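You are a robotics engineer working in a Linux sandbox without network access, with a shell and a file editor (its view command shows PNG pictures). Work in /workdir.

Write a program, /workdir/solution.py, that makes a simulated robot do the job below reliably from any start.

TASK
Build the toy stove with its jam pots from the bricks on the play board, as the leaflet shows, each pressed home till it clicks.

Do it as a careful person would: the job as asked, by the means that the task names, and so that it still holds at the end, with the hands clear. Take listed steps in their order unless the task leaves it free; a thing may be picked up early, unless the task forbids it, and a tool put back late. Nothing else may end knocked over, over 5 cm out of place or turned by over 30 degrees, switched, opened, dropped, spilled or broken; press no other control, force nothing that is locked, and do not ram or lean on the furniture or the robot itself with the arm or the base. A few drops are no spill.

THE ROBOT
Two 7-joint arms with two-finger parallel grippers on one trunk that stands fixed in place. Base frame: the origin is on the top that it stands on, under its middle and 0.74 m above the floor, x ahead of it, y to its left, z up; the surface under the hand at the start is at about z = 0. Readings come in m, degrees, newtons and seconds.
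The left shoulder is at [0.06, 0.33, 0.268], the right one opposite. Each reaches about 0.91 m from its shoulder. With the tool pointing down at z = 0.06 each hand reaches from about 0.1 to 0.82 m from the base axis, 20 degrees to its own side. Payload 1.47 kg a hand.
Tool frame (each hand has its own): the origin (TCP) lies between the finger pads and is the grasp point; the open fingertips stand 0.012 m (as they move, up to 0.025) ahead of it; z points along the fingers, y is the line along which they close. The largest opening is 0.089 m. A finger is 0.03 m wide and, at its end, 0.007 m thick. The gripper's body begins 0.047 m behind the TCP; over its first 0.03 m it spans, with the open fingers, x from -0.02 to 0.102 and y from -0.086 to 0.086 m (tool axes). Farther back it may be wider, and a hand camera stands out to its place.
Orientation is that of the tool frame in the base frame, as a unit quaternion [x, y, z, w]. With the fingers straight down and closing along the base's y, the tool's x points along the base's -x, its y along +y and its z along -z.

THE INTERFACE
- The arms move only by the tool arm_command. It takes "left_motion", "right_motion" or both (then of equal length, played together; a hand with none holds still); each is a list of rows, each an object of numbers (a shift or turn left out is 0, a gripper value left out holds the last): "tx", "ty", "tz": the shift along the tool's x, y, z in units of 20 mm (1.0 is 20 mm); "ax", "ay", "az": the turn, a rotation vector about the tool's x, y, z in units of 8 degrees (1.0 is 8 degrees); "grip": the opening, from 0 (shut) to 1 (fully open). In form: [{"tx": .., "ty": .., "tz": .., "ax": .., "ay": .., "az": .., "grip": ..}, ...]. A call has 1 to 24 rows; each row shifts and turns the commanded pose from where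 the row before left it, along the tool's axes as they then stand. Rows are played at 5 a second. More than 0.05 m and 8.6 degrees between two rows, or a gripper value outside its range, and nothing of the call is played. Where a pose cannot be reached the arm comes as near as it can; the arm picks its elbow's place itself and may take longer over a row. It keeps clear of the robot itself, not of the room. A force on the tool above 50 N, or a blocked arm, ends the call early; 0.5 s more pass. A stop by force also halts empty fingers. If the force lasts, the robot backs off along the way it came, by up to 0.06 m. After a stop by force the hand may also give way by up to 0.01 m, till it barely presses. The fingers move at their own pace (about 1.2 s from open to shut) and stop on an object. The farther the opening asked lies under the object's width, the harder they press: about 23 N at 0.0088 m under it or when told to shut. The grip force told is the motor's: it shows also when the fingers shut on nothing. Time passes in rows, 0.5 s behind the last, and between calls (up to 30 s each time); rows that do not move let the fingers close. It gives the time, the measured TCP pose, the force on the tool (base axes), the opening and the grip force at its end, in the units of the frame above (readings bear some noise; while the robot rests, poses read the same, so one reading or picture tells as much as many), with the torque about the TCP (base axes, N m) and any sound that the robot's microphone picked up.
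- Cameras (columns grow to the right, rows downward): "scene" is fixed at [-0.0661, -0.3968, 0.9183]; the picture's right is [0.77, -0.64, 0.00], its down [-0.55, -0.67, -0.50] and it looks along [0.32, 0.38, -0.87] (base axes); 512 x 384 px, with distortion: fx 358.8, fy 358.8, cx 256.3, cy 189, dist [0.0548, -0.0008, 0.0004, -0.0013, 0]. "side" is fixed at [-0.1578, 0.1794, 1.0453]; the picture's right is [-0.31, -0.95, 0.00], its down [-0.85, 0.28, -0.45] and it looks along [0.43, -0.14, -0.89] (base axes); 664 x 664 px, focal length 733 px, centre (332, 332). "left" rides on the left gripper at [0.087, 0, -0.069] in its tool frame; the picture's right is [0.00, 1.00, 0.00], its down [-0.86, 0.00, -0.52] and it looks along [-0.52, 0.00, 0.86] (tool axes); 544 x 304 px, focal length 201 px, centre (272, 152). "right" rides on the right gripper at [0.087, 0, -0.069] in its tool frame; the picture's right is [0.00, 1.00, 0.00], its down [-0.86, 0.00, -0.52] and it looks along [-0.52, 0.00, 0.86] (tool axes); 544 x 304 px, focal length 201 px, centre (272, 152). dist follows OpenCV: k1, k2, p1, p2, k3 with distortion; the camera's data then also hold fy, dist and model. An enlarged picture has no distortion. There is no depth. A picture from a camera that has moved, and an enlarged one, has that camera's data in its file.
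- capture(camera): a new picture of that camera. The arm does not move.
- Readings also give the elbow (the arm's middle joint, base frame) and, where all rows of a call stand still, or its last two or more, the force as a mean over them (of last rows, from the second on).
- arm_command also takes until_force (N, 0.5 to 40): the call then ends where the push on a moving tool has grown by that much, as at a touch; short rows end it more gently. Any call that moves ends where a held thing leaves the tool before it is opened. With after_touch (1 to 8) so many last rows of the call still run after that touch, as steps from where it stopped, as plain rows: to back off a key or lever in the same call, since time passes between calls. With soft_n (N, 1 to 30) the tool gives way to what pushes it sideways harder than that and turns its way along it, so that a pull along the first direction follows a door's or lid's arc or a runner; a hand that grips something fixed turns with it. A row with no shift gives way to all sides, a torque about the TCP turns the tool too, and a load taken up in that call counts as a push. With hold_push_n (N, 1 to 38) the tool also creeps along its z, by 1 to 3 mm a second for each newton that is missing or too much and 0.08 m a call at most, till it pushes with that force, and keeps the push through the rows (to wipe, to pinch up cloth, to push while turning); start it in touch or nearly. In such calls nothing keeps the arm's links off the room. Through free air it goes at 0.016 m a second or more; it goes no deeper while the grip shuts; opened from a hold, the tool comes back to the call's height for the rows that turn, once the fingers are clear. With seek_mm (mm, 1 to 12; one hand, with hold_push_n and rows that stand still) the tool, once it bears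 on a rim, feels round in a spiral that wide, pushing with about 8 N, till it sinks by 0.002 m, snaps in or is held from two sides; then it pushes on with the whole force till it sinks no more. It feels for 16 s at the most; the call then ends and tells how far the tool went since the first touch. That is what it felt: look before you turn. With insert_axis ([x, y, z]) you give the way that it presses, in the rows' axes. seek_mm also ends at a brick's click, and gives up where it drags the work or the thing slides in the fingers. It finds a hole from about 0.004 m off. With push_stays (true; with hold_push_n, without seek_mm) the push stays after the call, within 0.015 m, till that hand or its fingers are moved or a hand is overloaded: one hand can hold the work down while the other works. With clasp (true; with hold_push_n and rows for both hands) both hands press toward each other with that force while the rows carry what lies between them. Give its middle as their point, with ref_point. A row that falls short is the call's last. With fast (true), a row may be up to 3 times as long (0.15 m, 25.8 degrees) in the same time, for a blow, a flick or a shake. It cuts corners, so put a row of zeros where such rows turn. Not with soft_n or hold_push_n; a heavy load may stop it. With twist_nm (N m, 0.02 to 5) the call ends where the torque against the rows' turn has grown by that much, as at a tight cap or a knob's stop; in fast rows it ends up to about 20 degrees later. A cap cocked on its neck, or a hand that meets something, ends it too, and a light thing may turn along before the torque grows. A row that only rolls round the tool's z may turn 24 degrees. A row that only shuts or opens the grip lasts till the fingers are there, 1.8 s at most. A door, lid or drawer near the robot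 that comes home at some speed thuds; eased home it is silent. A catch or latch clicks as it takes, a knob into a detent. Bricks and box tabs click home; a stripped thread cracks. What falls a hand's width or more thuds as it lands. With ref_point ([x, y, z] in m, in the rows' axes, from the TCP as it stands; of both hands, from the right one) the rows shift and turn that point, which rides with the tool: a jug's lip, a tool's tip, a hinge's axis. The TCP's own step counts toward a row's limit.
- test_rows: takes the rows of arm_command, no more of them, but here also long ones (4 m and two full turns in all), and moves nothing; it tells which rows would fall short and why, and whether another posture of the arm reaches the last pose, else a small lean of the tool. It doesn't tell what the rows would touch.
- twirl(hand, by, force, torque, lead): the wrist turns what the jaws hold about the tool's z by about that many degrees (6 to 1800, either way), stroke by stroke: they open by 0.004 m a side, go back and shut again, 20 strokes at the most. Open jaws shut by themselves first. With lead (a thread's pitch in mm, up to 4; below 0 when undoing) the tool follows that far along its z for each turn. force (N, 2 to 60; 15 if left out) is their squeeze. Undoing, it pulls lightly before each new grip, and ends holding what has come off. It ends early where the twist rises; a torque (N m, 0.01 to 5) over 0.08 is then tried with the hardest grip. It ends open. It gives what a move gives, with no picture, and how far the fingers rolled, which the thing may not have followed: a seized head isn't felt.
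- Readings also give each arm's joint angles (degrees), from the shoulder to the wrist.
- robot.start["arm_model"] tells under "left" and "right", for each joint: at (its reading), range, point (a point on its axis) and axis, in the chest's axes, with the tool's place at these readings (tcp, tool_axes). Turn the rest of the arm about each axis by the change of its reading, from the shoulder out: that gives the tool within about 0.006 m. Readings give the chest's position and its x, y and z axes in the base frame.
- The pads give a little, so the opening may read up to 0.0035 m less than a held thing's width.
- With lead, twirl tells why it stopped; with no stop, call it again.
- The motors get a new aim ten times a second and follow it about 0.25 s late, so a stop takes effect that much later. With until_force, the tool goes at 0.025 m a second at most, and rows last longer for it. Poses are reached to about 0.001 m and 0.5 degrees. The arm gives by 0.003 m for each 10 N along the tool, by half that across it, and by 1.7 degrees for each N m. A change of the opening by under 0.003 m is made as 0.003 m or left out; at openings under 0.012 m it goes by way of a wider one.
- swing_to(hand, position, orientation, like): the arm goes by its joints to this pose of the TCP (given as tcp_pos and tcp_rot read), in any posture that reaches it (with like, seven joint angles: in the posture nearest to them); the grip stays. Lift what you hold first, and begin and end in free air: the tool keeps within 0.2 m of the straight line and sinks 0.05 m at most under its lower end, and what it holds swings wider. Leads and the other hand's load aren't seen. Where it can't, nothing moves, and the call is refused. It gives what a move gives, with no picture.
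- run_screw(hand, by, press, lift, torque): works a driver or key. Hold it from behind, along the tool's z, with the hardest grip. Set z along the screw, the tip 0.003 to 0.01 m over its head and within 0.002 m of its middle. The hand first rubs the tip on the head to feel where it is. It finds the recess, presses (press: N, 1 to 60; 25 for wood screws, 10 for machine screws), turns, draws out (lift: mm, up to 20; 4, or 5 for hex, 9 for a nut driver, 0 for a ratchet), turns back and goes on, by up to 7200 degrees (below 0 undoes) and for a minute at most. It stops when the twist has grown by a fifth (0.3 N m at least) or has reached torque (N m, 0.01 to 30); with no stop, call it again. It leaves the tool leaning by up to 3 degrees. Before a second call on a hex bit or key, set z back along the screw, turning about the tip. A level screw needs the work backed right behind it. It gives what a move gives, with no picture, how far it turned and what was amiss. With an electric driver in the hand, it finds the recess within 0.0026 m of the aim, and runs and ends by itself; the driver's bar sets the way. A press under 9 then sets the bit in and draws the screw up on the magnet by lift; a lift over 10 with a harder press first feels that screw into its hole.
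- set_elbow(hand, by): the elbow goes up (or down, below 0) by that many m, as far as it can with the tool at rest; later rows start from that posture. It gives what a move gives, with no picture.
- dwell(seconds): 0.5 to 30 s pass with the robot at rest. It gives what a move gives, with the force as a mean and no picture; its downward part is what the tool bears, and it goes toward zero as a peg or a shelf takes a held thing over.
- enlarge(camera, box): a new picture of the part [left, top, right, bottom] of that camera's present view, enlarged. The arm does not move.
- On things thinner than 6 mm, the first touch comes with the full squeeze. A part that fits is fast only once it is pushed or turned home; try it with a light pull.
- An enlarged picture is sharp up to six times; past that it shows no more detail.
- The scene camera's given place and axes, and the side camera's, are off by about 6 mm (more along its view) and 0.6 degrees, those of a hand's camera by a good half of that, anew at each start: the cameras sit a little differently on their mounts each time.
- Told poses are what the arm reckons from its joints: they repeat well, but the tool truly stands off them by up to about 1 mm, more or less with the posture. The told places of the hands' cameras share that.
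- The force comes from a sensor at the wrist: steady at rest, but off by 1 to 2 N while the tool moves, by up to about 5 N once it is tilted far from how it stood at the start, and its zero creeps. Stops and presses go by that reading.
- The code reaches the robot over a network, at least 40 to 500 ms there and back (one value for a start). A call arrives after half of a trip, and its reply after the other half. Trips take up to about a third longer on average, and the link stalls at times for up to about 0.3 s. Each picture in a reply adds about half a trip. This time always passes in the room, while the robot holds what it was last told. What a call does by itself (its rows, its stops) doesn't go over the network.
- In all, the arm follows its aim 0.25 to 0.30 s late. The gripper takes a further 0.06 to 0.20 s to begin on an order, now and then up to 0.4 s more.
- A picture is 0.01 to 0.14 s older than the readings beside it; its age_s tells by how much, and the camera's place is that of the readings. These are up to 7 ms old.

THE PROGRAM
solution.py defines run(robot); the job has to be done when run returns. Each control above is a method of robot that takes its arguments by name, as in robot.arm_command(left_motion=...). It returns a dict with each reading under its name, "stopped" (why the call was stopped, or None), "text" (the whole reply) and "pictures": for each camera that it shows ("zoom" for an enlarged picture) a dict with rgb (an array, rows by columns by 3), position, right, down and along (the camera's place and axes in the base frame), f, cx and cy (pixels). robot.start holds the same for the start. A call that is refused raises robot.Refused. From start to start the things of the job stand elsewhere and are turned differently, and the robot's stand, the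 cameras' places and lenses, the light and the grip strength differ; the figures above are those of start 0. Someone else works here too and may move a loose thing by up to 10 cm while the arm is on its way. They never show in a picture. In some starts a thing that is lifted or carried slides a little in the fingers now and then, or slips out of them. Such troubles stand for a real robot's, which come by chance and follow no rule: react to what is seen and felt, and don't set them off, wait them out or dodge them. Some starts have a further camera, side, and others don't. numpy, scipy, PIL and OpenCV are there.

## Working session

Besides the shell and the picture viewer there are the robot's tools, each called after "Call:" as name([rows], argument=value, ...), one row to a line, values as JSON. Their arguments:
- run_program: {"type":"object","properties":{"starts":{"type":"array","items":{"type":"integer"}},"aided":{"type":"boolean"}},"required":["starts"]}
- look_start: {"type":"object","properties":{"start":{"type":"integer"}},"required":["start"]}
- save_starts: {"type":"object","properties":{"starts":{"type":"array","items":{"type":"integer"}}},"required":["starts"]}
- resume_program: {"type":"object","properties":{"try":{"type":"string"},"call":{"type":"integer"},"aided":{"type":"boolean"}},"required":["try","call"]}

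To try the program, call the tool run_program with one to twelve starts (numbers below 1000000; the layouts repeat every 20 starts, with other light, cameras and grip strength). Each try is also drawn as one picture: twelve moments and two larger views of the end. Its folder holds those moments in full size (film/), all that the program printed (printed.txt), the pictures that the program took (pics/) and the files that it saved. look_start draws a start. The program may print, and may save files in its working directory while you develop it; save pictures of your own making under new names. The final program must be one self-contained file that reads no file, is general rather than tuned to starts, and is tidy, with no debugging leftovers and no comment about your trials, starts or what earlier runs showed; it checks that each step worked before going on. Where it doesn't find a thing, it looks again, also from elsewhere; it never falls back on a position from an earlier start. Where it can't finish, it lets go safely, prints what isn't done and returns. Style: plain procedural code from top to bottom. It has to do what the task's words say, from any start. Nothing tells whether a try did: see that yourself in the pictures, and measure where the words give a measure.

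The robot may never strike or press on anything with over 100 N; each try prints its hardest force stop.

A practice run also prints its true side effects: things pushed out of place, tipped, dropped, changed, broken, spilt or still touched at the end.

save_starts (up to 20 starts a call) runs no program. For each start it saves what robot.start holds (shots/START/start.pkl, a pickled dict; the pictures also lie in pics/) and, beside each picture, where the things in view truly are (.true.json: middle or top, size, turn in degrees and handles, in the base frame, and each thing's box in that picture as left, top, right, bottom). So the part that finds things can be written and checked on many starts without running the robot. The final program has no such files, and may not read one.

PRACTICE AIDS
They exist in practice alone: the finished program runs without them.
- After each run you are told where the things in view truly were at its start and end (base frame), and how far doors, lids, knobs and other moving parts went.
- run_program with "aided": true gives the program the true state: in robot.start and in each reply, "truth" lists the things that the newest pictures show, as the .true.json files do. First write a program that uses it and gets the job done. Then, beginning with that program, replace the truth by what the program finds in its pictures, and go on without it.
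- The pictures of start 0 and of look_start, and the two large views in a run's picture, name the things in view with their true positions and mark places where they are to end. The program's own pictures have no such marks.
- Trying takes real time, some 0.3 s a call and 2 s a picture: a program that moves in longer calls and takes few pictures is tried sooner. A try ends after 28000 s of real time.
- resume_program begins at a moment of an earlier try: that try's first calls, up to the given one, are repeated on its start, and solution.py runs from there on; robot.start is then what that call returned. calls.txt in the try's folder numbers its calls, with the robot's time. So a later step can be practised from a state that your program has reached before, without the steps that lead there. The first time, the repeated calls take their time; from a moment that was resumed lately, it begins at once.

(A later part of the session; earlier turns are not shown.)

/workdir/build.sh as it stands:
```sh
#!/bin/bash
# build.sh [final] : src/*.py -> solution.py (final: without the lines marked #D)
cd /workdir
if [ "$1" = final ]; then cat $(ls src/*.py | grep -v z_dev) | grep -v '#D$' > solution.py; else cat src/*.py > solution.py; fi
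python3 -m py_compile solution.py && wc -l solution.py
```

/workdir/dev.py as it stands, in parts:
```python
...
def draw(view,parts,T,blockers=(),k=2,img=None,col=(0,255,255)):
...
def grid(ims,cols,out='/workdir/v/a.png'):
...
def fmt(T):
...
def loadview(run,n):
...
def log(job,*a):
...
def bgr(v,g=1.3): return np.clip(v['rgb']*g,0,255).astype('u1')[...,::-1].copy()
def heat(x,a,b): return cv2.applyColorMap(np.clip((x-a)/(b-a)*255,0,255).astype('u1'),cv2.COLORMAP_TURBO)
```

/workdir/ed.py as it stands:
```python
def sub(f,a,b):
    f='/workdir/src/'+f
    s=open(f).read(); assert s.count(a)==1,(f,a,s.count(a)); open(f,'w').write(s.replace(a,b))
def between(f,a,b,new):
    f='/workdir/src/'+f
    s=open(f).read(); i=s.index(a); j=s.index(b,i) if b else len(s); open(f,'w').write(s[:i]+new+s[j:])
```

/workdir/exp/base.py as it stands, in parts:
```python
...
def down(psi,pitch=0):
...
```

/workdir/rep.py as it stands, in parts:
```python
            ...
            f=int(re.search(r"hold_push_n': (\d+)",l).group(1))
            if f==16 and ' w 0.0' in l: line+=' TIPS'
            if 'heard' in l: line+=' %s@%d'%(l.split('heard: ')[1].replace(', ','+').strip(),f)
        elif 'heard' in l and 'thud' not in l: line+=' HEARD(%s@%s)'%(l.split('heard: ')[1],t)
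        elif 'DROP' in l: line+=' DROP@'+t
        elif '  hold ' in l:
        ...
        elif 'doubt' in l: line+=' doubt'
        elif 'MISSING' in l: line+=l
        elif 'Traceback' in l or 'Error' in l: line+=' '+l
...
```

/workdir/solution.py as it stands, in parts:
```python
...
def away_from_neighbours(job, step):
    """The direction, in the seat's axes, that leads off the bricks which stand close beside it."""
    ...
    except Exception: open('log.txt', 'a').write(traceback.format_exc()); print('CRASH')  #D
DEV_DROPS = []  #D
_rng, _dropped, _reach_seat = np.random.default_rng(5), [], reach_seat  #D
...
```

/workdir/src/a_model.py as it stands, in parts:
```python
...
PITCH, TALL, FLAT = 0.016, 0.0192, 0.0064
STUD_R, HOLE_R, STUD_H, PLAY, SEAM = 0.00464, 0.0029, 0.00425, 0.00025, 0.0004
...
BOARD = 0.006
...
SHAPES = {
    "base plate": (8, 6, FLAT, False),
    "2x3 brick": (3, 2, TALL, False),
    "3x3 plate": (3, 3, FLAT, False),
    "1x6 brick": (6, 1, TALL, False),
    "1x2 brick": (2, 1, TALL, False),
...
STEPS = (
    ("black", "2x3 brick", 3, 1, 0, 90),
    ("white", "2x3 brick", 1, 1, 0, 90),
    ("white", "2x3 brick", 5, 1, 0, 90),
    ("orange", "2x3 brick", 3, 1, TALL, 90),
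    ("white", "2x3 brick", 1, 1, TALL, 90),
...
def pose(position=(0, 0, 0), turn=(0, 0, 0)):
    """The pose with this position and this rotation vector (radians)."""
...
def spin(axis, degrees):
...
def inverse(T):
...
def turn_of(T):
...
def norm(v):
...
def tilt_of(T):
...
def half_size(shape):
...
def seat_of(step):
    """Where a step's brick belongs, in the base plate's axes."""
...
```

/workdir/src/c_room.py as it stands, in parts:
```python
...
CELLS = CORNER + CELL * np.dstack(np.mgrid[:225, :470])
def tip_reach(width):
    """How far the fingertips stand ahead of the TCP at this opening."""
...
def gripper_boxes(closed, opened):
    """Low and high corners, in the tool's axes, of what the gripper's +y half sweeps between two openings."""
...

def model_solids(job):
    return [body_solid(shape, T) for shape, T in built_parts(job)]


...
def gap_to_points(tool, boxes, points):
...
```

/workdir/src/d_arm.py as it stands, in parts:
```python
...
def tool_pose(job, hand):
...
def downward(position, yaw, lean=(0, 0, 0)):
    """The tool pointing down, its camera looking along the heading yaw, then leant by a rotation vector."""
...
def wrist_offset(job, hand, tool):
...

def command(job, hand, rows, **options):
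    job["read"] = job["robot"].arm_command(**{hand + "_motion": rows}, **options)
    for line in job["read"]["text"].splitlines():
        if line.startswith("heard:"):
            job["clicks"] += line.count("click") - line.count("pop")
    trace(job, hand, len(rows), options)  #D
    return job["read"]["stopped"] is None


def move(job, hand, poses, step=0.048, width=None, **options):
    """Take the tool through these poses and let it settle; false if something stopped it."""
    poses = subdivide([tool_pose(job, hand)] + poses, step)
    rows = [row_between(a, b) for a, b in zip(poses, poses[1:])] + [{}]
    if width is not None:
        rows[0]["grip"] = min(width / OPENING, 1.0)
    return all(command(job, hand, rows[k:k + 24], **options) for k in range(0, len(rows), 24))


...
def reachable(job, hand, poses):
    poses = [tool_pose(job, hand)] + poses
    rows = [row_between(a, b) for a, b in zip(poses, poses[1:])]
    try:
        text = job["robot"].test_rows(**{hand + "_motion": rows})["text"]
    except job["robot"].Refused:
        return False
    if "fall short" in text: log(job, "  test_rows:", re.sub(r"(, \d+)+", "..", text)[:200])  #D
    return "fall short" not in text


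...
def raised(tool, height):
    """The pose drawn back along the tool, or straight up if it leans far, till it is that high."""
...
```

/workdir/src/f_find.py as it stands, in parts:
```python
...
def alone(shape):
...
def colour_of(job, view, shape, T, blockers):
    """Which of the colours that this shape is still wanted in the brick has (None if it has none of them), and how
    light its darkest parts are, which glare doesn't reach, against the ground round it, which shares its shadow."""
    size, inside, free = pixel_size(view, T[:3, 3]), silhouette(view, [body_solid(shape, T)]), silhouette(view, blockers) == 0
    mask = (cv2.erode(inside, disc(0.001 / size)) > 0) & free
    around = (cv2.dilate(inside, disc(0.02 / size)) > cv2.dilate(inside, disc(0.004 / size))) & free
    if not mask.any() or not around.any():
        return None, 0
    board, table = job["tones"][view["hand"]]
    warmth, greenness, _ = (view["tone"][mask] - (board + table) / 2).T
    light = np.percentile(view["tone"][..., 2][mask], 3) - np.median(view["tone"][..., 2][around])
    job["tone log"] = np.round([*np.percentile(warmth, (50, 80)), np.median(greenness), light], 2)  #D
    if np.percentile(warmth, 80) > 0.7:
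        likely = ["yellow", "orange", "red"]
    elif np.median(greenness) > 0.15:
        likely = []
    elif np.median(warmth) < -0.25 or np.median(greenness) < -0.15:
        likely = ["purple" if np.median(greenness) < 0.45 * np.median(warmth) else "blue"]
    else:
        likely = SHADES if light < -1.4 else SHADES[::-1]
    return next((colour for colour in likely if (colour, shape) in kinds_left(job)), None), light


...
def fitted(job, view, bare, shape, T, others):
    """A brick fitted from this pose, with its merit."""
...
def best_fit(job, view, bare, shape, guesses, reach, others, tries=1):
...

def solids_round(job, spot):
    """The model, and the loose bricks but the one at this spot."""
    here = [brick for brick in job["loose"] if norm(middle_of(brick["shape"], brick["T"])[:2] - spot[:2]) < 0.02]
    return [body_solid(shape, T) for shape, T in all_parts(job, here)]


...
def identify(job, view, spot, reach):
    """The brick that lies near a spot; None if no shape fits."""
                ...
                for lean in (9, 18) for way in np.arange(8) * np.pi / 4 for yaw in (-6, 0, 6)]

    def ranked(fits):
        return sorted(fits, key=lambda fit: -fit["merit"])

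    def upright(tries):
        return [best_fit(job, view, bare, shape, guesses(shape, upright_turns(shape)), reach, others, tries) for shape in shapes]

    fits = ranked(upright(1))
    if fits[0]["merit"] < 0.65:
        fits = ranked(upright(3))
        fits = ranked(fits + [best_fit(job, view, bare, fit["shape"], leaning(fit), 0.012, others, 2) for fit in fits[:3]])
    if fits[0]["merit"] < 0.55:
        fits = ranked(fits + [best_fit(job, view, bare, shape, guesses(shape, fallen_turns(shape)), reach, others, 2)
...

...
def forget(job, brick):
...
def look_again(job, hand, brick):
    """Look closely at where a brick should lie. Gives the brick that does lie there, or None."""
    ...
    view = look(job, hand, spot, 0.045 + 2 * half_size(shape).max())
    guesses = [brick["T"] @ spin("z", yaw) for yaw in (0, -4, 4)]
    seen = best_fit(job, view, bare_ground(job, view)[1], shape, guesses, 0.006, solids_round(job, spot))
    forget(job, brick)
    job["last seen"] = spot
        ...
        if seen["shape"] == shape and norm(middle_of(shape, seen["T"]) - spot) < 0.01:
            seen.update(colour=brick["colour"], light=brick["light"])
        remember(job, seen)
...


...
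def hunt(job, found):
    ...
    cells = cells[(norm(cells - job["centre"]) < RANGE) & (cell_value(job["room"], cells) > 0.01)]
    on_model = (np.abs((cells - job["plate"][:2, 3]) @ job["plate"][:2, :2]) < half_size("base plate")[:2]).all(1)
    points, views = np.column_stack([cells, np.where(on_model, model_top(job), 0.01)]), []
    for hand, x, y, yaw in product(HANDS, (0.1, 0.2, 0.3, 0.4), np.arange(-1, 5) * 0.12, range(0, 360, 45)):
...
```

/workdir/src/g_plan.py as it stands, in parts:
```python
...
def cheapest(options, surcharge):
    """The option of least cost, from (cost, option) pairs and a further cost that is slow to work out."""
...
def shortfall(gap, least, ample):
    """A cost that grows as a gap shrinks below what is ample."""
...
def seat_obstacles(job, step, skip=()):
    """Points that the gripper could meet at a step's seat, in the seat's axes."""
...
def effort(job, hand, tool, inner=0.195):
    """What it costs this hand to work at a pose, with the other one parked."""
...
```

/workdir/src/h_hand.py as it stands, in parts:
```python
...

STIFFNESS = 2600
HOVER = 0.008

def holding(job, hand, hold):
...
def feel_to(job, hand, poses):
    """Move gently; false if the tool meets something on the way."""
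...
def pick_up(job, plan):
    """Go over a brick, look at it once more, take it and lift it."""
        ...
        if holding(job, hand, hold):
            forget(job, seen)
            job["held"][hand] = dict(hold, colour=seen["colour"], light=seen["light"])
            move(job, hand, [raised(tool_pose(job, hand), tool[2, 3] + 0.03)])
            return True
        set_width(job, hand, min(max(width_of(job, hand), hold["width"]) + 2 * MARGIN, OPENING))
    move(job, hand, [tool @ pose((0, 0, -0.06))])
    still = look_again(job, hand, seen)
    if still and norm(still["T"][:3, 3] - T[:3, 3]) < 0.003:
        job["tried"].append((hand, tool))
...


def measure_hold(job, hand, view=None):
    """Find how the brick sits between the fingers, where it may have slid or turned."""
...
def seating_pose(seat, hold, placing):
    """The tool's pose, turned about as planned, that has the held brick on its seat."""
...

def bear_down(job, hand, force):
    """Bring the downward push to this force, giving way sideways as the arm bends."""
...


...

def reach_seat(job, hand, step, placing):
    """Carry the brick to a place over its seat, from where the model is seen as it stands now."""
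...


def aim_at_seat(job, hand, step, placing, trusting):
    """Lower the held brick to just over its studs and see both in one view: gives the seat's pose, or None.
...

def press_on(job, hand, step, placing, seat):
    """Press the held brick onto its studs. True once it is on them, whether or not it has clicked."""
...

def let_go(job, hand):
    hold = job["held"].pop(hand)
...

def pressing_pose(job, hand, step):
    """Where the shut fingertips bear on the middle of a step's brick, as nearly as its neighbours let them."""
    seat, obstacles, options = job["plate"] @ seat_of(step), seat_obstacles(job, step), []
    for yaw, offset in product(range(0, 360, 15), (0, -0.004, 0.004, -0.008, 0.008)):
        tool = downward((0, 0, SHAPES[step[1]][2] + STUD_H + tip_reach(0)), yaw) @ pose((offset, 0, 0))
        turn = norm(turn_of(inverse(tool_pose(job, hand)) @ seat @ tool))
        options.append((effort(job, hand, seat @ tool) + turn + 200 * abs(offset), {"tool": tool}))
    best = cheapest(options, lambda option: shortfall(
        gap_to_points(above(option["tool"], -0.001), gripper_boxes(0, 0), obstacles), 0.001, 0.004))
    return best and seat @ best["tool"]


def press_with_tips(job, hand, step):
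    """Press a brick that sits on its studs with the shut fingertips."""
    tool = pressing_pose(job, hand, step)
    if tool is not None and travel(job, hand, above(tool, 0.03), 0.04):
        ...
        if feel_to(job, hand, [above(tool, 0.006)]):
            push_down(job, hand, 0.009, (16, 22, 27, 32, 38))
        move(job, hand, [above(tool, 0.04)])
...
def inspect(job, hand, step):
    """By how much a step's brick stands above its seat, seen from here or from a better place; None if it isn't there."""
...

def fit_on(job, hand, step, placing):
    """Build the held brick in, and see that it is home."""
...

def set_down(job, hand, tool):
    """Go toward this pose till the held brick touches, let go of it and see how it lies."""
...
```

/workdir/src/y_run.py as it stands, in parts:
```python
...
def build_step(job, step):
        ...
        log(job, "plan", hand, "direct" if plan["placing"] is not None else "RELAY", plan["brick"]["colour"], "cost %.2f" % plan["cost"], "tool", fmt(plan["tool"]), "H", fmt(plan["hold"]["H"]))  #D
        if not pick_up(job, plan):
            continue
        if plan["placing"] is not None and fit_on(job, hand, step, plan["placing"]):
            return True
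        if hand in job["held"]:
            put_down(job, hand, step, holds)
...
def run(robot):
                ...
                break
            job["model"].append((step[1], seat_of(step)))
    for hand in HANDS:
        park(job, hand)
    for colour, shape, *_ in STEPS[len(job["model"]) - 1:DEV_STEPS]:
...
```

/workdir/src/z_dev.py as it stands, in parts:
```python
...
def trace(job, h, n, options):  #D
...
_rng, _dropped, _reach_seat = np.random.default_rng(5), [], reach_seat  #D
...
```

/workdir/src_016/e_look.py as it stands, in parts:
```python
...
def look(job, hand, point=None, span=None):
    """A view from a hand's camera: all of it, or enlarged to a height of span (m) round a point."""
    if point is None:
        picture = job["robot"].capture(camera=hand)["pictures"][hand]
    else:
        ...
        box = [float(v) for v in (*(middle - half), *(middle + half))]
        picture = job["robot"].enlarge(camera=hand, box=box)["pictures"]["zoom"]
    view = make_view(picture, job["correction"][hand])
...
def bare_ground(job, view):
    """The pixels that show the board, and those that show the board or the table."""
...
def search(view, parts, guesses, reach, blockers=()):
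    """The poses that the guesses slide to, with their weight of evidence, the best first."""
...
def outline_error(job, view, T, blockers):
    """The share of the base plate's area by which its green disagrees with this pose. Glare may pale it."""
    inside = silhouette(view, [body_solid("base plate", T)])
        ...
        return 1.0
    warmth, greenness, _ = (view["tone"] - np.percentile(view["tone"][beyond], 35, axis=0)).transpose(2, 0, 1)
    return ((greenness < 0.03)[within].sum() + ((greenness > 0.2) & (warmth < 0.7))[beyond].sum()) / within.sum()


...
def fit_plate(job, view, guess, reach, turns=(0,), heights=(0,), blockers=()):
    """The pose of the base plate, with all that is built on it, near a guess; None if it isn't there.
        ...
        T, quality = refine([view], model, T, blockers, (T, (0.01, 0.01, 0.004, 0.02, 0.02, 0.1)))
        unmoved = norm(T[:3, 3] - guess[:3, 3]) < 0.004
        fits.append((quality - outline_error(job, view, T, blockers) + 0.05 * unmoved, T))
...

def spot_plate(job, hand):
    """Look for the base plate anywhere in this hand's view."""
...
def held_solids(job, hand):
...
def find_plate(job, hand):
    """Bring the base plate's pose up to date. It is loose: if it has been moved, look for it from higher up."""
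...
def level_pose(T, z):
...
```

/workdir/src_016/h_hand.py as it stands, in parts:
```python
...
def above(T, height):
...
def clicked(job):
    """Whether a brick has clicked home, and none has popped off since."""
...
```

```bash
cd /workdir && cat > t10.py <<'EOF'
from dev import *
ims=[]
v,j=loadview('022_start22',40); T=pose((0.3019,0.1882,0.006))@spin('z',150.6)
j['floor']=np.full(CELLS.shape[:2],BOARD)
f=best_fit(j,v,bare_ground(j,v)[1],'2x3 brick',[T],0.006,[]); print(f['merit'],f['tone'],f['colour'], j['tones'])
ims+= [draw(v,alone('2x3 brick'),f['T'],v['fingers'],k=1),heat(v['tone'][...,1],-0.2,0.5)]
for n in (12,89):
    v,j=loadview('022_start22',n); ims.append(bgr(v))
grid(ims,2)
EOF
python3 t10.py
```

```text
-0.24442550701277088 [-0.27 -0.02 -0.01 -2.17] None {'left': (array([-0.06744623,  0.05955625,  4.9564414 ], dtype=float32), array([0.4636104 , 0.10664773, 5.055956  ], dtype=float32)), 'right': (array([0.008986  , 0.04775476, 5.0494924 ], dtype=float32), array([0.5351031 , 0.09699416, 5.1502047 ], dtype=float32))}
```

View /workdir/v/a.png

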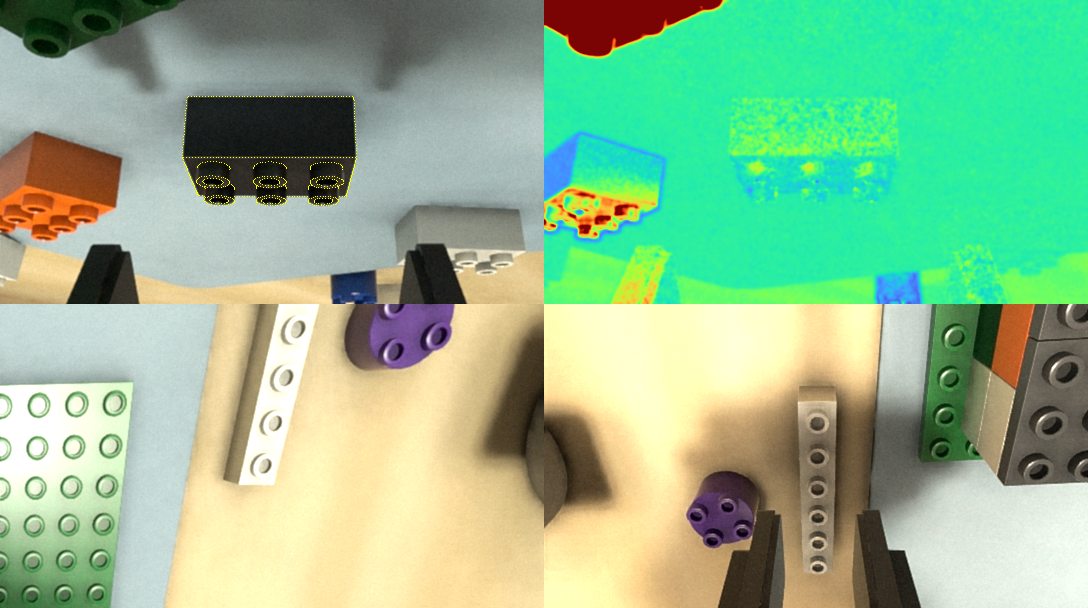

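```bash
cd /workdir && cat runs/02[0-2]*/log.txt runs/01[5-9]*/log.txt | grep "  found" | python3 -c "
import sys,re,collections,numpy as np
D=collections.defaultdict(list)
for l in sys.stdin:
    m=re.search(r'found (\w+) (.*?) \[.* m ([\d.]+) \[(.*)\]',l)
    if m and len(m.group(4).split())==4: D[m.group(1),m.group(2)].append([float(x) for x in m.group(4).split()])
for k in sorted(D): a=np.array(D[k]); print(k,len(a),'min',a.min(0),'max',a.max(0))
"
```

```text
('black', '2x3 brick') 25 min [-0.19 -0.08 -0.06 -3.21] max [ 0.18  0.4   0.   -1.1 ]
('black', 'round plate') 26 min [-0.09 -0.06 -0.05 -2.97] max [ 0.13  0.42 -0.   -0.52]
('blue', 'round brick') 28 min [-1.42 -1.2  -0.19 -2.15] max [-0.6  -0.31 -0.08 -0.79]
('grey', '3x3 plate') 28 min [-0.12 -0.11 -0.04 -2.24] max [ 0.02  0.06 -0.02 -0.34]
('orange', '2x3 brick') 13 min [ 0.78  0.97 -0.14 -1.56] max [ 1.96  2.2   0.2  -0.26]
('purple', 'round brick') 16 min [-0.49 -0.44 -0.6  -2.61] max [-0.2   0.02 -0.31 -0.67]
('red', 'round plate') 12 min [ 0.99  1.13 -0.68 -3.29] max [ 1.39  1.56 -0.39 -1.02]
('red', 'small round brick') 34 min [ 0.65  0.96 -0.63 -3.46] max [ 1.48  1.74 -0.4  -1.05]
('white', '1x6 brick') 11 min [-0.11  0.   -0.03 -0.87] max [ 0.04  0.2  -0.02  0.22]
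('white', '2x3 brick') 106 min [-0.15 -0.1  -0.04 -1.99] max [0.25 0.27 0.05 0.31]
('yellow', '1x2 brick') 15 min [ 0.54  0.76  0.03 -1.54] max [ 2.82  3.08  1.03 -0.14]
```

```bash
cd /workdir && cp -r src src_022 && cat > /tmp/p.py <<'EOF'
from ed import *
sub("f_find.py", "np.median(warmth) < -0.25 or", "np.median(warmth) < -0.42 or")
sub("f_find.py", '''def solids_round(job, spot):''', '''def on_its_grid(job, view, bare, fit, others):
    """A fit, or a better one that lies a stud or more farther along: the rows of studs match there, too."""
    while 0.1 < fit["merit"] < 0.7 and not SHAPES[fit["shape"]][3]:
        shifts = [PITCH * np.eye(3)[axis] * sign for axis in (0, 1) for sign in (1, -1) if SHAPES[fit["shape"]][axis] > 1]
        other = max((fitted(job, view, bare, fit["shape"], fit["T"] @ pose(shift), others) for shift in shifts),
                    key=lambda fit: fit["merit"])
        if other["merit"] < fit["merit"] + 0.03:
            break
        fit = other
    return fit


def solids_round(job, spot):''')
sub("f_find.py", '''    fits = ranked(upright(1))
    if fits[0]["merit"] < 0.65:
        fits = ranked(upright(3))
''', '''    fits = ranked(upright(1))
    if fits[0]["merit"] < 0.65:
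        fits = ranked(upright(3))
        fits = ranked([on_its_grid(job, view, bare, fit, others) for fit in fits[:2]] + fits[2:])
''')
sub("f_find.py", '''    guesses = [brick["T"] @ spin("z", yaw) for yaw in (0, -4, 4)]
    seen = best_fit(job, view, bare_ground(job, view)[1], shape, guesses, 0.006, solids_round(job, spot))
''', '''    bare, others = bare_ground(job, view)[1], solids_round(job, spot)
    seen = best_fit(job, view, bare, shape, [brick["T"] @ spin("z", yaw) for yaw in (0, -4, 4)], 0.006, others)
    seen = on_its_grid(job, view, bare, seen, others)
''')
sub("e_look.py", '''    warmth, greenness, _ = (view["tone"] - np.percentile(view["tone"][beyond], 35, axis=0)).transpose(2, 0, 1)
    return ((greenness < 0.03)[within].sum() + ((greenness > 0.2) & (warmth < 0.7))[beyond].sum()) / within.sum()
''', '''    warmth, greenness, light = (view["tone"] - np.percentile(view["tone"][beyond], 35, axis=0)).transpose(2, 0, 1)
    pale = (greenness < 0.03) & (light < np.percentile(light[beyond], 80) + 0.05)
    return (pale[within].sum() + ((greenness > 0.2) & (warmth < 0.7))[beyond].sum()) / within.sum()
''')
sub("e_look.py", '''"""The share of the base plate's area by which its green disagrees with this pose. Glare may pale it."""''',
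 '''"""The share of the base plate's area by which its green disagrees with this pose, glare aside."""''')
between("e_look.py", "        unmoved = norm(T[:3, 3] - guess[:3, 3]) < 0.004", "def spot_plate(", '''        error, unmoved = outline_error(job, view, T, blockers), norm(T[:3, 3] - guess[:3, 3]) < 0.004
        fits.append((quality - error + 0.05 * unmoved, error < 0.15 or (unmoved and len(turns) == 1), T))
        log(job, "  plate", fmt(T), "q %.2f outline %.3f" % (quality, error))  #D
    merit, in_outline, T = max(fits, key=lambda fit: fit[0])
    return T if merit > 0.48 and in_outline else None


''')
between("h_hand.py", "def bear_down(", "def reach_seat(", '''def outward(job, hand, distance):
    """A level shift away from the hand's shoulder: the way in which the arm bends when it pushes down."""
    offset = wrist_offset(job, hand, tool_pose(job, hand))
    return pose((*(offset * distance / norm(offset)), 0))


def bear_down(job, hand, force, **options):
    command(job, hand, [{}] * 5, hold_push_n=force, insert_axis=[float(v) for v in -tool_pose(job, hand)[2, :3]], **options)


def push_down(job, hand, home, forces):
    """Go down till the tool touches, then push with one force after another till a brick clicks, giving way sideways,
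    and ease off again. home is the tool's height with the brick home. A brick that stays on top of the studs feels
    round for them."""
    def height():
        return tool_pose(job, hand)[2, 3] - home

    clicks, load = max(job["clicks"], 0), 0
    touched = not move(job, hand, [above(tool_pose(job, hand), -height() - 0.0025)], 0.0013, until_force=4)
    for force in forces:
        if touched and job["clicks"] <= clicks and height() > -0.0025:
            load = force
            bear_down(job, hand, load, soft_n=1.5)
            if force == forces[0] and ON_TOP < height() < 0.006:
                bear_down(job, hand, load, seek_mm=3)
            if height() > ON_TOP:
                break
    while load > 9:
        load = max(load - 9, 9)
        bear_down(job, hand, load, soft_n=1.5)
    if load:
        move(job, hand, [above(outward(job, hand, 0.0022) @ tool_pose(job, hand), 0.0026)])


def comes_away(job, hand):
    """Lift the held brick off the model. If the model isn't seen to stay behind, go back down."""
    tool = tool_pose(job, hand)
    move(job, hand, [above(tool, 0.012)])
    view = look(job, hand, job["plate"][:3, 3] + (0, 0, 0.02), 0.16)
    plate = fit_plate(job, view, job["plate"], 0.008, heights=(0, 0.006, 0.012), blockers=held_solids(job, hand))
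    if plate is not None and plate[2, 3] < BOARD + 0.0025:
        return True
    feel_to(job, hand, [tool])
    return False


''')
sub("h_hand.py", "STIFFNESS = 2600\n", "ON_TOP = 0.0036\n")
between("h_hand.py", "def press_on(", "def let_go(", '''def on_its_studs(job, hand, step):
    """Whether the held brick has gone onto its studs, where they are now."""
    view = look(job, hand, (job["plate"] @ seat_of(step))[:3, 3], 0.11)
    measure_hold(job, hand, view)
    plate = fit_plate(job, view, job["plate"], 0.006, blockers=held_solids(job, hand))
    if plate is not None:
        job["plate"] = level_pose(plate, BOARD)
    off = inverse(job["plate"] @ seat_of(step)) @ tool_pose(job, hand) @ job["held"][hand]["H"]
    log(job, "  sits", fmt(off))  #D
    return off[2, 3] < ON_TOP and norm(off[:2, 3]) < 0.004 and tilt_of(off) < 8


def press_on(job, hand, step, placing, seat):
    """Press the held brick onto its studs. True once it is on them, whether or not it has clicked."""
    hold = job["held"][hand]
    goal = outward(job, hand, -0.00025) @ seating_pose(seat, hold, placing)
    log(job, "  hover", fmt(inverse(seat) @ tool_pose(job, hand) @ hold["H"]))  #D
    if norm((goal - tool_pose(job, hand))[:2, 3]) > 0.005 or tool_pose(job, hand)[2, 3] < goal[2, 3] + 0.004:
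        return False
    for height in (0.0054, 0.0068, 0.0054):
        move(job, hand, [above(goal, height)])
        if norm((goal - tool_pose(job, hand))[:2, 3]) < 0.00055:
            break
    log(job, "  before", fmt(inverse(goal @ hold["H"]) @ tool_pose(job, hand) @ hold["H"]))  #D
    job["clicks"] = 0
    push_down(job, hand, goal[2, 3], (13, 18, 22, 26))
    log(job, "  after", job["clicks"] > 0, fmt(inverse(goal @ hold["H"]) @ tool_pose(job, hand) @ hold["H"]))  #D
    return job["clicks"] > 0 or (holding(job, hand, hold) and (on_its_studs(job, hand, step) or not comes_away(job, hand)))


''')
sub("h_hand.py", "push_down(job, hand, 0.009, (16, 22, 27, 32, 38))", "push_down(job, hand, tool[2, 3], (16, 22, 27, 32, 38))")
between("h_hand.py", "def fit_on(", "def set_down(", '''def press_home(job, hand, step):
    """See that the brick on a step's seat is home, and press it till it is. If it isn't, it counts as loose."""
    proud = inspect(job, hand, step)
    for _ in range(3):
        if proud is not None and (proud > 0.0012 or job["clicks"] < 1):
            press_with_tips(job, hand, step)
            proud = inspect(job, hand, step)
    if job["clicks"] > 0 if proud is None else proud < 0.0012:
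        return True
    look_again(job, hand, {"colour": step[0], "shape": step[1], "T": above(job["plate"] @ seat_of(step), proud or STUD_H)})
    return False


def fit_on(job, hand, step, placing):
    """Build the held brick in."""
    for attempt in range(4):
        if not reach_seat(job, hand, step, placing):
            break
        seat = aim_at_seat(job, hand, step, placing, attempt > 0)
        if seat is not None and press_on(job, hand, step, placing, seat):
            let_go(job, hand)
            move(job, hand, [above(tool_pose(job, hand), 0.05)])
            return press_home(job, hand, step)
    return False


''')
sub("f_find.py", '''seen.update(colour=brick["colour"], light=brick["light"])''', '''seen.update(colour=brick["colour"], light=brick.get("light", seen["light"]))''')
sub("h_hand.py", '''            forget(job, seen)
            job["held"][hand] = dict(hold, colour=seen["colour"], light=seen["light"])
            move(job, hand, [raised(tool_pose(job, hand), tool[2, 3] + 0.03)])
            return True
''', '''            job["held"][hand] = dict(hold, colour=seen["colour"], light=seen["light"])
            if not over_plate(job, T[:2, 3]) or comes_away(job, hand):
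                forget(job, seen)
                move(job, hand, [raised(tool_pose(job, hand), tool[2, 3] + 0.03)])
                return True
            del job["held"][hand]
''')
sub("c_room.py", '''def model_solids(job):''', '''def over_plate(job, places):
    return (np.abs((places - job["plate"][:2, 3]) @ job["plate"][:2, :2]) < half_size("base plate")[:2]).all(-1)


def model_solids(job):''')
sub("f_find.py", '''    on_model = (np.abs((cells - job["plate"][:2, 3]) @ job["plate"][:2, :2]) < half_size("base plate")[:2]).all(1)
''', '''    on_model = over_plate(job, cells)
''')
EOF
python3 /tmp/p.py && cat > t10.py <<'EOF'
from dev import *
for n in (132,135):
    v,j=loadview('022_start22',n); print(fit_plate(j,v,j['plate'],0.012) is not None)
J=pickle.load(open('runs/022_start22/job.pkl','rb'))
for n,spot in ((12,(0.171,0.005,0.014)),(89,(0.174,0.001,0.01))):
    v,j=loadview('022_start22',n); j['floor']=J['floor']; j['last seen']=None; t=time.time()
    f=identify(j,v,np.array(spot),0.025); print(fmt(f['T']),time.time()-t)
EOF
python3 t10.py
```

```text
  plate [260.72  64.4    6.11] rv [ -0.18  -0.01 -87.42] q 0.74 outline 0.057
  plate [259.95  80.21   5.97] rv [ -0.22  -0.15 -87.32] q 0.48 outline 0.217
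  plate [244.77  63.76   6.67] rv [ -0.53  -0.05 -87.52] q 0.28 outline 0.241
True
  plate [261.01  63.8    5.74] rv [ -0.05  -0.13 -87.42] q 0.69 outline 0.047
  plate [261.74  47.79   5.82] rv [ -0.01  -0.13 -87.44] q 0.42 outline 0.160
  plate [262.48  32.14   6.55] rv [  0.11   0.01 -87.48] q 0.34 outline 0.337
True
  identify [171.   5.  14.] | 1x6 brick m0.84 q0.88 h0.00 o0.08 t0 | 1x6 brick m0.84 q0.87 h0.00 o0.08 t0 | round plate m-0.13 q0.31 h0.32 o0.11 t18
[173.85 -15.21   0.  ] rv [ 0.    0.   90.09] 5.58574366569519
  identify [174.   1.  10.] | 1x6 brick m0.81 q0.84 h0.02 o0.04 t0 | 1x6 brick m0.81 q0.84 h0.02 o0.04 t3 | round plate m-0.17 q0.48 h0.31 o0.20 t5
[174.12 -15.87   0.  ] rv [ 0.    0.   89.95] 3.2896158695220947
```

```bash
cd /workdir && cat > /tmp/p.py <<'EOF'
from ed import *
between("d_arm.py", "def command(", "def move(", '''def listen(job, reply):
    """Keep count of the bricks that are home: each clicks as it goes home, and pops if it comes loose again."""
    for line in reply["text"].splitlines():
        if line.startswith("heard:"):
            job["clicks"] += line.count("click") - line.count("pop")
            if "left_tcp_pos" not in reply or "pictures" in reply and "zoom" in reply["pictures"]: log(job, "heard elsewhere", line)  #D
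    return reply


def command(job, hand, rows, **options):
    job["read"] = listen(job, job["robot"].arm_command(**{hand + "_motion": rows}, **options))
    trace(job, hand, len(rows), options)  #D
    return job["read"]["stopped"] is None


''')
sub("d_arm.py", '''text = job["robot"].test_rows(**{hand + "_motion": rows})["text"]''', '''text = listen(job, job["robot"].test_rows(**{hand + "_motion": rows}))["text"]''')
sub("e_look.py", '''job["robot"].capture(camera=hand)["pictures"][hand]''', '''listen(job, job["robot"].capture(camera=hand))["pictures"][hand]''')
sub("e_look.py", '''job["robot"].enlarge(camera=hand, box=box)["pictures"]["zoom"]''', '''listen(job, job["robot"].enlarge(camera=hand, box=box))["pictures"]["zoom"]''')
sub("h_hand.py", 'clicks, load = max(job["clicks"], 0), 0', 'clicks, load = job["clicks"], 0')
sub("h_hand.py", '''    job["clicks"] = 0
    push_down(job, hand, goal[2, 3], (13, 18, 22, 26))
    log(job, "  after", job["clicks"] > 0, ''', '''    push_down(job, hand, goal[2, 3], (13, 18, 22, 26))
    log(job, "  after", has_clicked(job), ''')
sub("h_hand.py", 'return job["clicks"] > 0 or (holding', 'return has_clicked(job) or (holding')
sub("h_hand.py", 'def on_its_studs(', '''def has_clicked(job):
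    """Whether the brick that is now being built in has clicked, and nothing has come loose."""
    return job["clicks"] >= len(job["model"])


def on_its_studs(''')
sub("h_hand.py", '''(proud > 0.0012 or job["clicks"] < 1)''', '''(proud > 0.0012 or not has_clicked(job))''')
sub("h_hand.py", '''if job["clicks"] > 0 if proud is None else proud < 0.0012:''', '''if has_clicked(job) if proud is None else proud < 0.0012:''')
between("h_hand.py", "def pressing_pose(", "def press_with_tips(", '''def pressing_pose(job, hand, step):
    """Where the shut fingertips bear on the middle of a step's brick, as nearly as its neighbours let them."""
    seat, obstacles, options = job["plate"] @ seat_of(step), seat_obstacles(job, step), []
    top = SHAPES[step[1]][2] + STUD_H
    obstacles = obstacles[(np.abs(obstacles) > (*half_size(step[1])[:2] + PLAY, top + PLAY)).any(1)]
    for yaw, offset in product(range(0, 360, 15), (0, -0.004, 0.004, -0.008, 0.008)):
        tool = downward((0, 0, top + tip_reach(0)), yaw) @ pose((offset, 0, 0))
        turn = norm(turn_of(inverse(tool_pose(job, hand)) @ seat @ tool))
        options.append((effort(job, hand, seat @ tool) + turn + 200 * abs(offset), {"tool": tool}))
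    best = cheapest(options, lambda option: shortfall(
        gap_to_points(above(option["tool"], -0.001), gripper_boxes(0, 0), obstacles), 0.001, 0.004))
    return best and seat @ best["tool"]


''')
sub("h_hand.py", "def fit_on(", '''def make_fast(job):
    """If a brick of the model was heard to come loose, press on one after another till it clicks again."""
    built, hand = STEPS[:len(job["model"]) - 1], job["busy"]
    for step in reversed(built):
        if job["clicks"] < len(built) and pressing_pose(job, hand, step) is not None and find_plate(job, hand):
            log(job, "MAKE FAST", step)  #D
            press_with_tips(job, hand, step)
    job["clicks"] = len(built)


def fit_on(''')
sub("y_run.py", '''            job["model"].append((step[1], seat_of(step)))
''', '''            job["model"].append((step[1], seat_of(step)))
            make_fast(job)
''')
sub("y_run.py", '''        if not pick_up(job, plan):
            continue
''', '''        if not pick_up(job, plan):
            if norm((plan["brick"]["T"] - job["plate"] @ seat_of(step))[:3, 3]) < 0.006 and press_home(job, hand, step):
                return True
            continue
''')
EOF
python3 /tmp/p.py && ./build.sh && sed -n 1,60p src/h_hand.py
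```

```text
2084 solution.py


# ---------------------------------------------------------------- taking bricks and pressing them home

ON_TOP = 0.0036
HOVER = 0.008


def holding(job, hand, hold):
    return -0.006 < width_of(job, hand) - hold["width"] < 0.003


def feel_to(job, hand, poses):
    """Move gently; false if the tool meets something on the way."""
    return move(job, hand, poses, 0.0045, until_force=6)


def back_out(job, hand, distance=0.05):
    move(job, hand, [tool_pose(job, hand) @ pose((0, 0, -distance))])


def pick_up(job, plan):
    """Go over a brick, look at it once more, take it and lift it."""
    hand, brick, hold = plan["hand"], plan["brick"], plan["hold"]
    take_turn(job, hand)
    hover = plan["tool"] @ pose((0, 0, -0.06))
    if not travel(job, hand, hover, hold["width"] + 2 * MARGIN, beyond=[plan["tool"]]):
        job["tried"].append((hand, plan["tool"]))
        return False
    seen = look_again(job, hand, brick)
    if seen is None or kind_of(seen) != kind_of(brick):
        return False
    change = inverse(brick["T"]) @ seen["T"]
    log(job, "  again", fmt(change))  #D
    if brick["shape"] == "small round brick":
        change = change @ spin("z", -heading(change[:3, 0]))
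    if norm(change[:3, 3]) > 0.004 or norm(turn_of(change)) > np.radians(8):
        return False
    T = brick["T"] @ change
    tool = T @ inverse(hold["H"])
    move(job, hand, [tool @ pose((0, 0, -0.04))])
    feel_to(job, hand, [tool])
    if norm(tool_pose(job, hand)[:3, 3] - tool[:3, 3]) < 0.002:
        hold["H"] = inverse(tool_pose(job, hand)) @ T
        set_width(job, hand, 0)
        if holding(job, hand, hold):
            job["held"][hand] = dict(hold, colour=seen["colour"], light=seen["light"])
            if not over_plate(job, T[:2, 3]) or comes_away(job, hand):
                forget(job, seen)
                move(job, hand, [raised(tool_pose(job, hand), tool[2, 3] + 0.03)])
                return True
            del job["held"][hand]
        set_width(job, hand, min(max(width_of(job, hand), hold["width"]) + 2 * MARGIN, OPENING))
    move(job, hand, [tool @ pose((0, 0, -0.06))])
    still = look_again(job, hand, seen)
    if still and norm(still["T"][:3, 3] - T[:3, 3]) < 0.003:
        job["tried"].append((hand, tool))
    return False
```

```bash
cd /workdir && cat >> src/z_dev.py <<'EOF'
DEV_MISS = {}  #D
_missed, _press_on = [], press_on  #D
def press_on(job, hand, step, placing, seat):  #D
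    n = STEPS.index(step) + 1  #D
    if n in DEV_MISS and n not in _missed:  #D
        _missed.append(n); way = _rng.uniform(0, 6.28); d = DEV_MISS[n] * 0.001 * np.array([np.cos(way), np.sin(way), 0])  #D
        if d @ away_from_neighbours(job, step) < 0: d = -d  #D
        seat = seat @ pose(d); log(job, "MISS by", np.round(d * 1000, 1))  #D
    return _press_on(job, hand, step, placing, seat)  #D
EOF
./build.sh && sed -i 's/^DEV_MISS = {}/DEV_MISS = {1:1.5,2:2.0,3:1.4,4:2.5,5:1.5,6:3.5,7:1.5,8:2.0,9:1.5,10:1.6,11:2.2,12:1.6,13:1.5,14:1.6,15:2.2,16:1.6}/' solution.py && grep -c "DEV_MISS = {1" solution.py
python3 - <<'EOF'
s=open('/workdir/rep.py').read()
s=s.replace("elif 'DROP' in l:","elif 'MISS by' in l: line+=' MISS'+l.split('by')[1].replace(' ','')[:0]\n        elif 'MAKE FAST' in l: line+=' FAST'\n        elif '  sits ' in l: line+=' sits'+re.sub(' +',' ',l.split('sits')[1])\n        elif 'DROP' in l:")
s=s.replace("            if f==16 and","            if 'seek' in l: line+=' SEEK'\n            if f==16 and")
s=s.replace("elif 'MISSING' in l","elif 'MISSING ' in l")
open('/workdir/rep.py','w').write(s)
EOF
```

```text
2093 solution.py
1
```

Call:
run_program(starts=[23])

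```text
start 23: the program ran to its end; ended at 973 s after 611 calls; force stops 0; side effects: none; picture: runs/023_start23/film.png
truly, at the start (base frame, m): green base plate middle [0.278, 0.159, 0.011], turned -88.0 degrees; black two-by-three brick middle [0.201, 0.369, 0.018], turned 167.0 degrees; white two-by-three brick middle [0.269, 0.53, 0.012], turned 111.0 degrees; white two-by-three brick middle [0.246, 0.259, 0.018], turned 4.0 degrees; orange two-by-three brick middle [0.385, 0.074, 0.018], turned -51.0 degrees; white two-by-three brick middle [0.429, 0.161, 0.018], turned 72.0 degrees; white two-by-three brick middle [0.371, 0.538, 0.012], turned 15.0 degrees; dark grey three-by-three building plate middle [0.448, -0.213, 0.005], turned 163.0 degrees; dark grey three-by-three building plate middle [0.223, -0.022, 0.011], turned -129.0 degrees; white one-by-six brick middle [0.095, 0.008, 0.012], turned 55.0 degrees; purple round brick middle [0.219, -0.171, 0.018], turned 175.0 degrees; blue round brick middle [0.449, 0.497, 0.018], turned 105.0 degrees; red round plate middle [0.278, -0.187, 0.01], turned 180.0 degrees; blue round brick middle [0.08, 0.419, 0.012], turned 107.0 degrees; yellow one-by-two brick middle [0.364, 0.381, 0.018], turned 30.0 degrees; black round plate middle [0.068, -0.113, 0.005], turned 72.0 degrees
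truly, at the end (base frame, m): green base plate middle [0.267, 0.166, 0.011], turned -92.0 degrees; white two-by-three brick middle [0.257, 0.134, 0.024], turned -2.0 degrees; white two-by-three brick middle [0.257, 0.134, 0.043], turned -2.0 degrees; orange two-by-three brick middle [0.259, 0.166, 0.043], turned -2.0 degrees; white two-by-three brick middle [0.26, 0.198, 0.024], turned -2.0 degrees; white two-by-three brick middle [0.26, 0.198, 0.043], turned -2.0 degrees; dark grey three-by-three building plate middle [0.258, 0.142, 0.056], turned 178.0 degrees; dark grey three-by-three building plate middle [0.26, 0.19, 0.056], turned -2.0 degrees; white one-by-six brick middle [0.275, 0.166, 0.069], turned -92.0 degrees; purple round brick middle [0.252, 0.199, 0.069], turned -93.0 degrees; blue round brick middle [0.249, 0.135, 0.069], turned 88.0 degrees; red round plate middle [0.252, 0.199, 0.082], turned 87.0 degrees; blue round brick middle [0.249, 0.135, 0.088], turned -2.0 degrees; yellow one-by-two brick middle [0.274, 0.166, 0.088], turned -92.0 degrees; black round plate middle [0.249, 0.135, 0.101], turned 88.0 degrees; red round brick middle [0.224, 0.111, 0.024], turned -57.0 degrees
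```

```bash
cd /workdir; python3 rep.py 023_start23 | cut -c1-700; python3 presses.py 023_start23; grep -c "heard elsewhere" runs/023_start23/log.txt
```

```text
== 023_start23
 130.9 MISSING [] 16
130.9  1 black 2x3 brick: [l R 4.2] [l d 2.0] MISS e0.4 SEEK click stopped in row 5 (left hand): it sank and bears again+or is held from two sides; the commanded pose is now the measured one@13 p0.1(q.72)
198.2  2 white 2x3 brick: [l d 2.4] MISS e0.1 SEEK click stopped in row 5 (left hand): it sank and bears again+or is held from two sides; the commanded pose is now the measured one@13 p0.1(q.86)
240.7  3 white 2x3 brick: [l d 2.1] hold(-1,-1,-8|-4,0,0 q0.82) MISS e0.4 SEEK click stopped in row 5 (left hand): it sank and bears again+or is held from two sides; the commanded pose is now the measured one@13 p0.2(q.81)
282.9  4 orange 2x3 brick: [r d 2.7] [r d 2.6] MISS e0.4 SEEK click@18 p-0.2(q.82)
335.2  5 white 2x3 brick: [l d 2.6] MISS e0.2 SEEK miss4.6 sits [6.4 5.1 4.4] [ 0.2 0.7 -0.1] e0.6 click@18 p0.(q.80)
399.8  6 white 2x3 brick: [l d 4.1] MISS e0.1 SEEK click stopped in row 5 (left hand): it sank and bears again+or is held from two sides; the commanded pose is now the measured one@13 p0.1(q.82)
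442.9  7 grey 3x3 plate: [r d 5.0] MISS e0.6 SEEK click@26 p-0.2(q.76)
500.3  8 grey 3x3 plate: [r d 5.4] MISS e0.6 SEEK click@26 p-0.1(q.79)
555.4  9 white 1x6 brick: [r R 6.0] [r d 2.4] MISS e0.4 click@18 p0.1(q.84)
608.7 10 purple round bri: [r d 3.5] MISS e0.4 click@13 p-0.2(q.74)
638.2 11 blue round bri: [l d 2.6] MISS e0.4 click@13 p-0.4(q.72)
671.2 12 red round pla: [r d 8.4] NOWAY [r d 4.9] MISS e0.1 click@13 p-0.2(q.71)
729.4 13 blue round bri: [l R 6.2] [l d 1.9] MISS e0.4 click@13 p-0.4(q.75)
787.4 14 yellow 1x2 brick: [l d 4.0] MISS e0.4 SEEK click stopped in row 5 (left hand): it sank and bears again+or is held from two sides; the commanded pose is now the measured one@13 p0.1(q.76)
822.6 15 black round pla: [r d 5.1] MISS e0.4 miss0.3 sits [ 0.3 -0.5 0.5] [ -0.7 -0.5 180. ] p0.3(q.67) TIPS click@16 p-0.5(q.70)
880.7 16 red small rou: [l d 3.2] MISS e0.3 miss-0.5 hold(0,3,3|18,0,0 q0.62) sits [ 1.2 -1.2 2.7] [18.2 -0.4 44.7] [l d 2.9] e0.6 HEARD(click stopped in row 8 (left hand): the force on the tool changed by as much as was asked; the commanded pose now lies on the row's line@963.1) p-0.1(q.83)
== 023_start23
1 ('black', '2x3 brick l R273 e[-0.4 -0. ] (0.4 0.2|4.3 1N) (1.4 0.1|4.1 11N) (-1.6 1.8|0.1 1N*) (-1.6 1.9|0.1 6N) (-1.8 1.9|0.1 0N)
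2 ('white', '2x3 brick l R248 e[-0.1 -0. ] (0.1 0.3|4.4 0N) (0.9 0.5|4.1 12N) (0.0 0.5|0.0 2N*) (0.2 0.5|-0.1 8N) (0.3 0.5|0.1 5N)
3 ('white', '2x3 brick l R291 e[-0.4  0.2] (0.8 -0.0|4.1 1N) (2.1 0.1|4.0 11N) (-2.3 5.4|0.2 0N*) (-2.3 5.4|0.1 7N) (-2.4 5.4|0.1 4N)
4 ('orange', '2x3 bric r R542 e[-0.3  0.2] (0.2 0.1|4.4 0N) (1.8 0.3|4.0 12N) (1.4 -3.2|2.2 4N) (1.6 -3.2|-0.2 17N*) (1.1 -3.4|-0.2 10N) (1.2 -3.4|-0.2 7N)
5 ('white', '2x3 brick l R248 e[-0.2 -0. ] (0.5 0.1|4.3 0N) (1.6 0.2|4.2 14N) (-0.9 3.4|4.4 8N) (-0.7 3.0|4.5 8N) (-0.5 3.0|4.6 2N)
5 ('white', '2x3 brick l R245 e[ 0.5 -0.3] (-0.1 0.1|2.8 1N) (-0.3 -0.2|0.6 11N) (-0.2 0.1|-0.2 16N*) (-0.2 0.1|-0.2 9N) (-0.4 0.0|-0.1 4N)
6 ('white', '2x3 brick l R288 e[-0.1 -0. ] (0.4 0.1|4.3 1N) (1.4 0.1|4.1 11N) (-0.1 -2.7|0.4 1N*) (-0.1 -2.7|0.4 6N) (-0.1 -2.7|0.4 4N)
7 ('grey', '3x3 plate' r R560 e[-0.   0.6] (0.4 -0.2|3.9 0N) (2.0 0.3|4.0 12N) (-1.4 8.1|2.4 8N) (-1.5 8.0|2.3 18N) (-1.6 8.0|2.2 22N) (-1.5 7.6|-0.4 25N*) (-1.5 7.6|-0.4 19N)
8 ('grey', '3x3 plate' r R513 e[-0.6  0.1] (0.6 -0.2|3.9 -0N) (1.6 0.3|3.8 12N) (1.7 2.1|1.9 8N) (1.8 2.2|1.8 17N) (1.8 2.2|0.1 21N) (2.0 2.2|-0.9 24N*) (1.9 2.2|-0.9 19N)
9 ('white', '1x6 brick r R538 e[ 0.2 -0.4] (0.2 0.1|4.4 0N) (1.6 0.8|2.0 14N) (1.8 0.9|-0.0 16N*) (1.7 0.9|-0.0 9N) (1.8 0.8|-0.0 8N)
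10 ('purple', 'round b r R559 e[-0.2  0.4] (0.4 -0.1|3.7 -0N) (1.2 0.2|-0.6 12N*) (1.2 0.1|-0.6 9N) (1.3 0.2|-0.6 6N)
11 ('blue', 'round bri l R272 e[ 0.3 -0.2] (0.1 -0.1|3.8 0N) (0.9 -0.2|-0.4 14N*) (0.9 -0.2|-0.4 12N) (0.7 -0.1|-0.4 7N)
12 ('red', 'round plat r R560 e[0.  0.1] (0.9 -0.6|2.6 -0N) (0.9 -0.5|-0.2 13N*) (0.8 -0.5|-0.2 10N) (1.2 -0.3|-0.1 8N)
13 ('blue', 'round bri l R273 e[-0.2 -0.3] (1.0 -0.3|3.0 1N) (1.0 -0.1|-0.3 11N*) (0.9 -0.1|-0.3 9N) (1.0 0.0|-0.3 6N)
14 ('yellow', '1x2 bri l R273 e[-0.3  0.2] (0.4 0.1|4.7 0N) (0.5 0.1|4.6 12N) (-2.1 1.0|0.2 1N*) (-2.2 1.1|0.2 6N) (-2.4 1.1|0.3 1N)
15 ('black', 'round pl r R499 e[-0.4  0.1] (1.0 0.1|3.8 0N) (2.4 -0.5|1.4 12N) (2.2 -0.5|0.9 18N) (2.0 -0.5|0.4 20N) (2.0 -0.4|0.2 27N) (1.9 -0.3|0.2 19N) (1.8 -0.4|0.2 10N)
16 ('red', 'small roun l R275 e[-0.  -0.3] (0.6 0.0|3.4 0N) (1.3 0.2|3.3 11N) (1.5 -0.3|3.1 16N) (1.4 -1.1|1.8 22N) (1.5 -2.4|-0.9 26N) (1.1 -2.5|-1.0 18N) (0.2 -2.5|-0.6 8N)
16 ('red', 'small roun l R275 e[ 0.6 -0.1] (0.1 0.7|-0.5 1N*)
0
```

```bash
cd /workdir && cat > /tmp/p.py <<'EOF'
from ed import *
sub("h_hand.py", "if force == forces[0] and ON_TOP < height() < 0.006:", "if force == forces[0] and 0.003 < height() < 0.006:")
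EOF
python3 /tmp/p.py; sed -i "s/line+=' %s@%d'%(l.split('heard: ')\[1\].replace(', ','+').strip(),f)/line+=' %s@%d'%(l.split('heard: ')[1].split(' stopped')[0].replace(', ','+').strip(),f)/; s/(l.split('heard: ')\[1\],t)/(l.split('heard: ')[1].split(' stopped')[0],t)/" rep.py
./build.sh && sed -i 's/^DEV_DROPS = \[\]/DEV_DROPS = [2,4,6,7,8,9,10,12,13,14,15,16]/' solution.py && grep -c "DEV_DROPS = \[2" solution.py
```

```text
2093 solution.py
1
```

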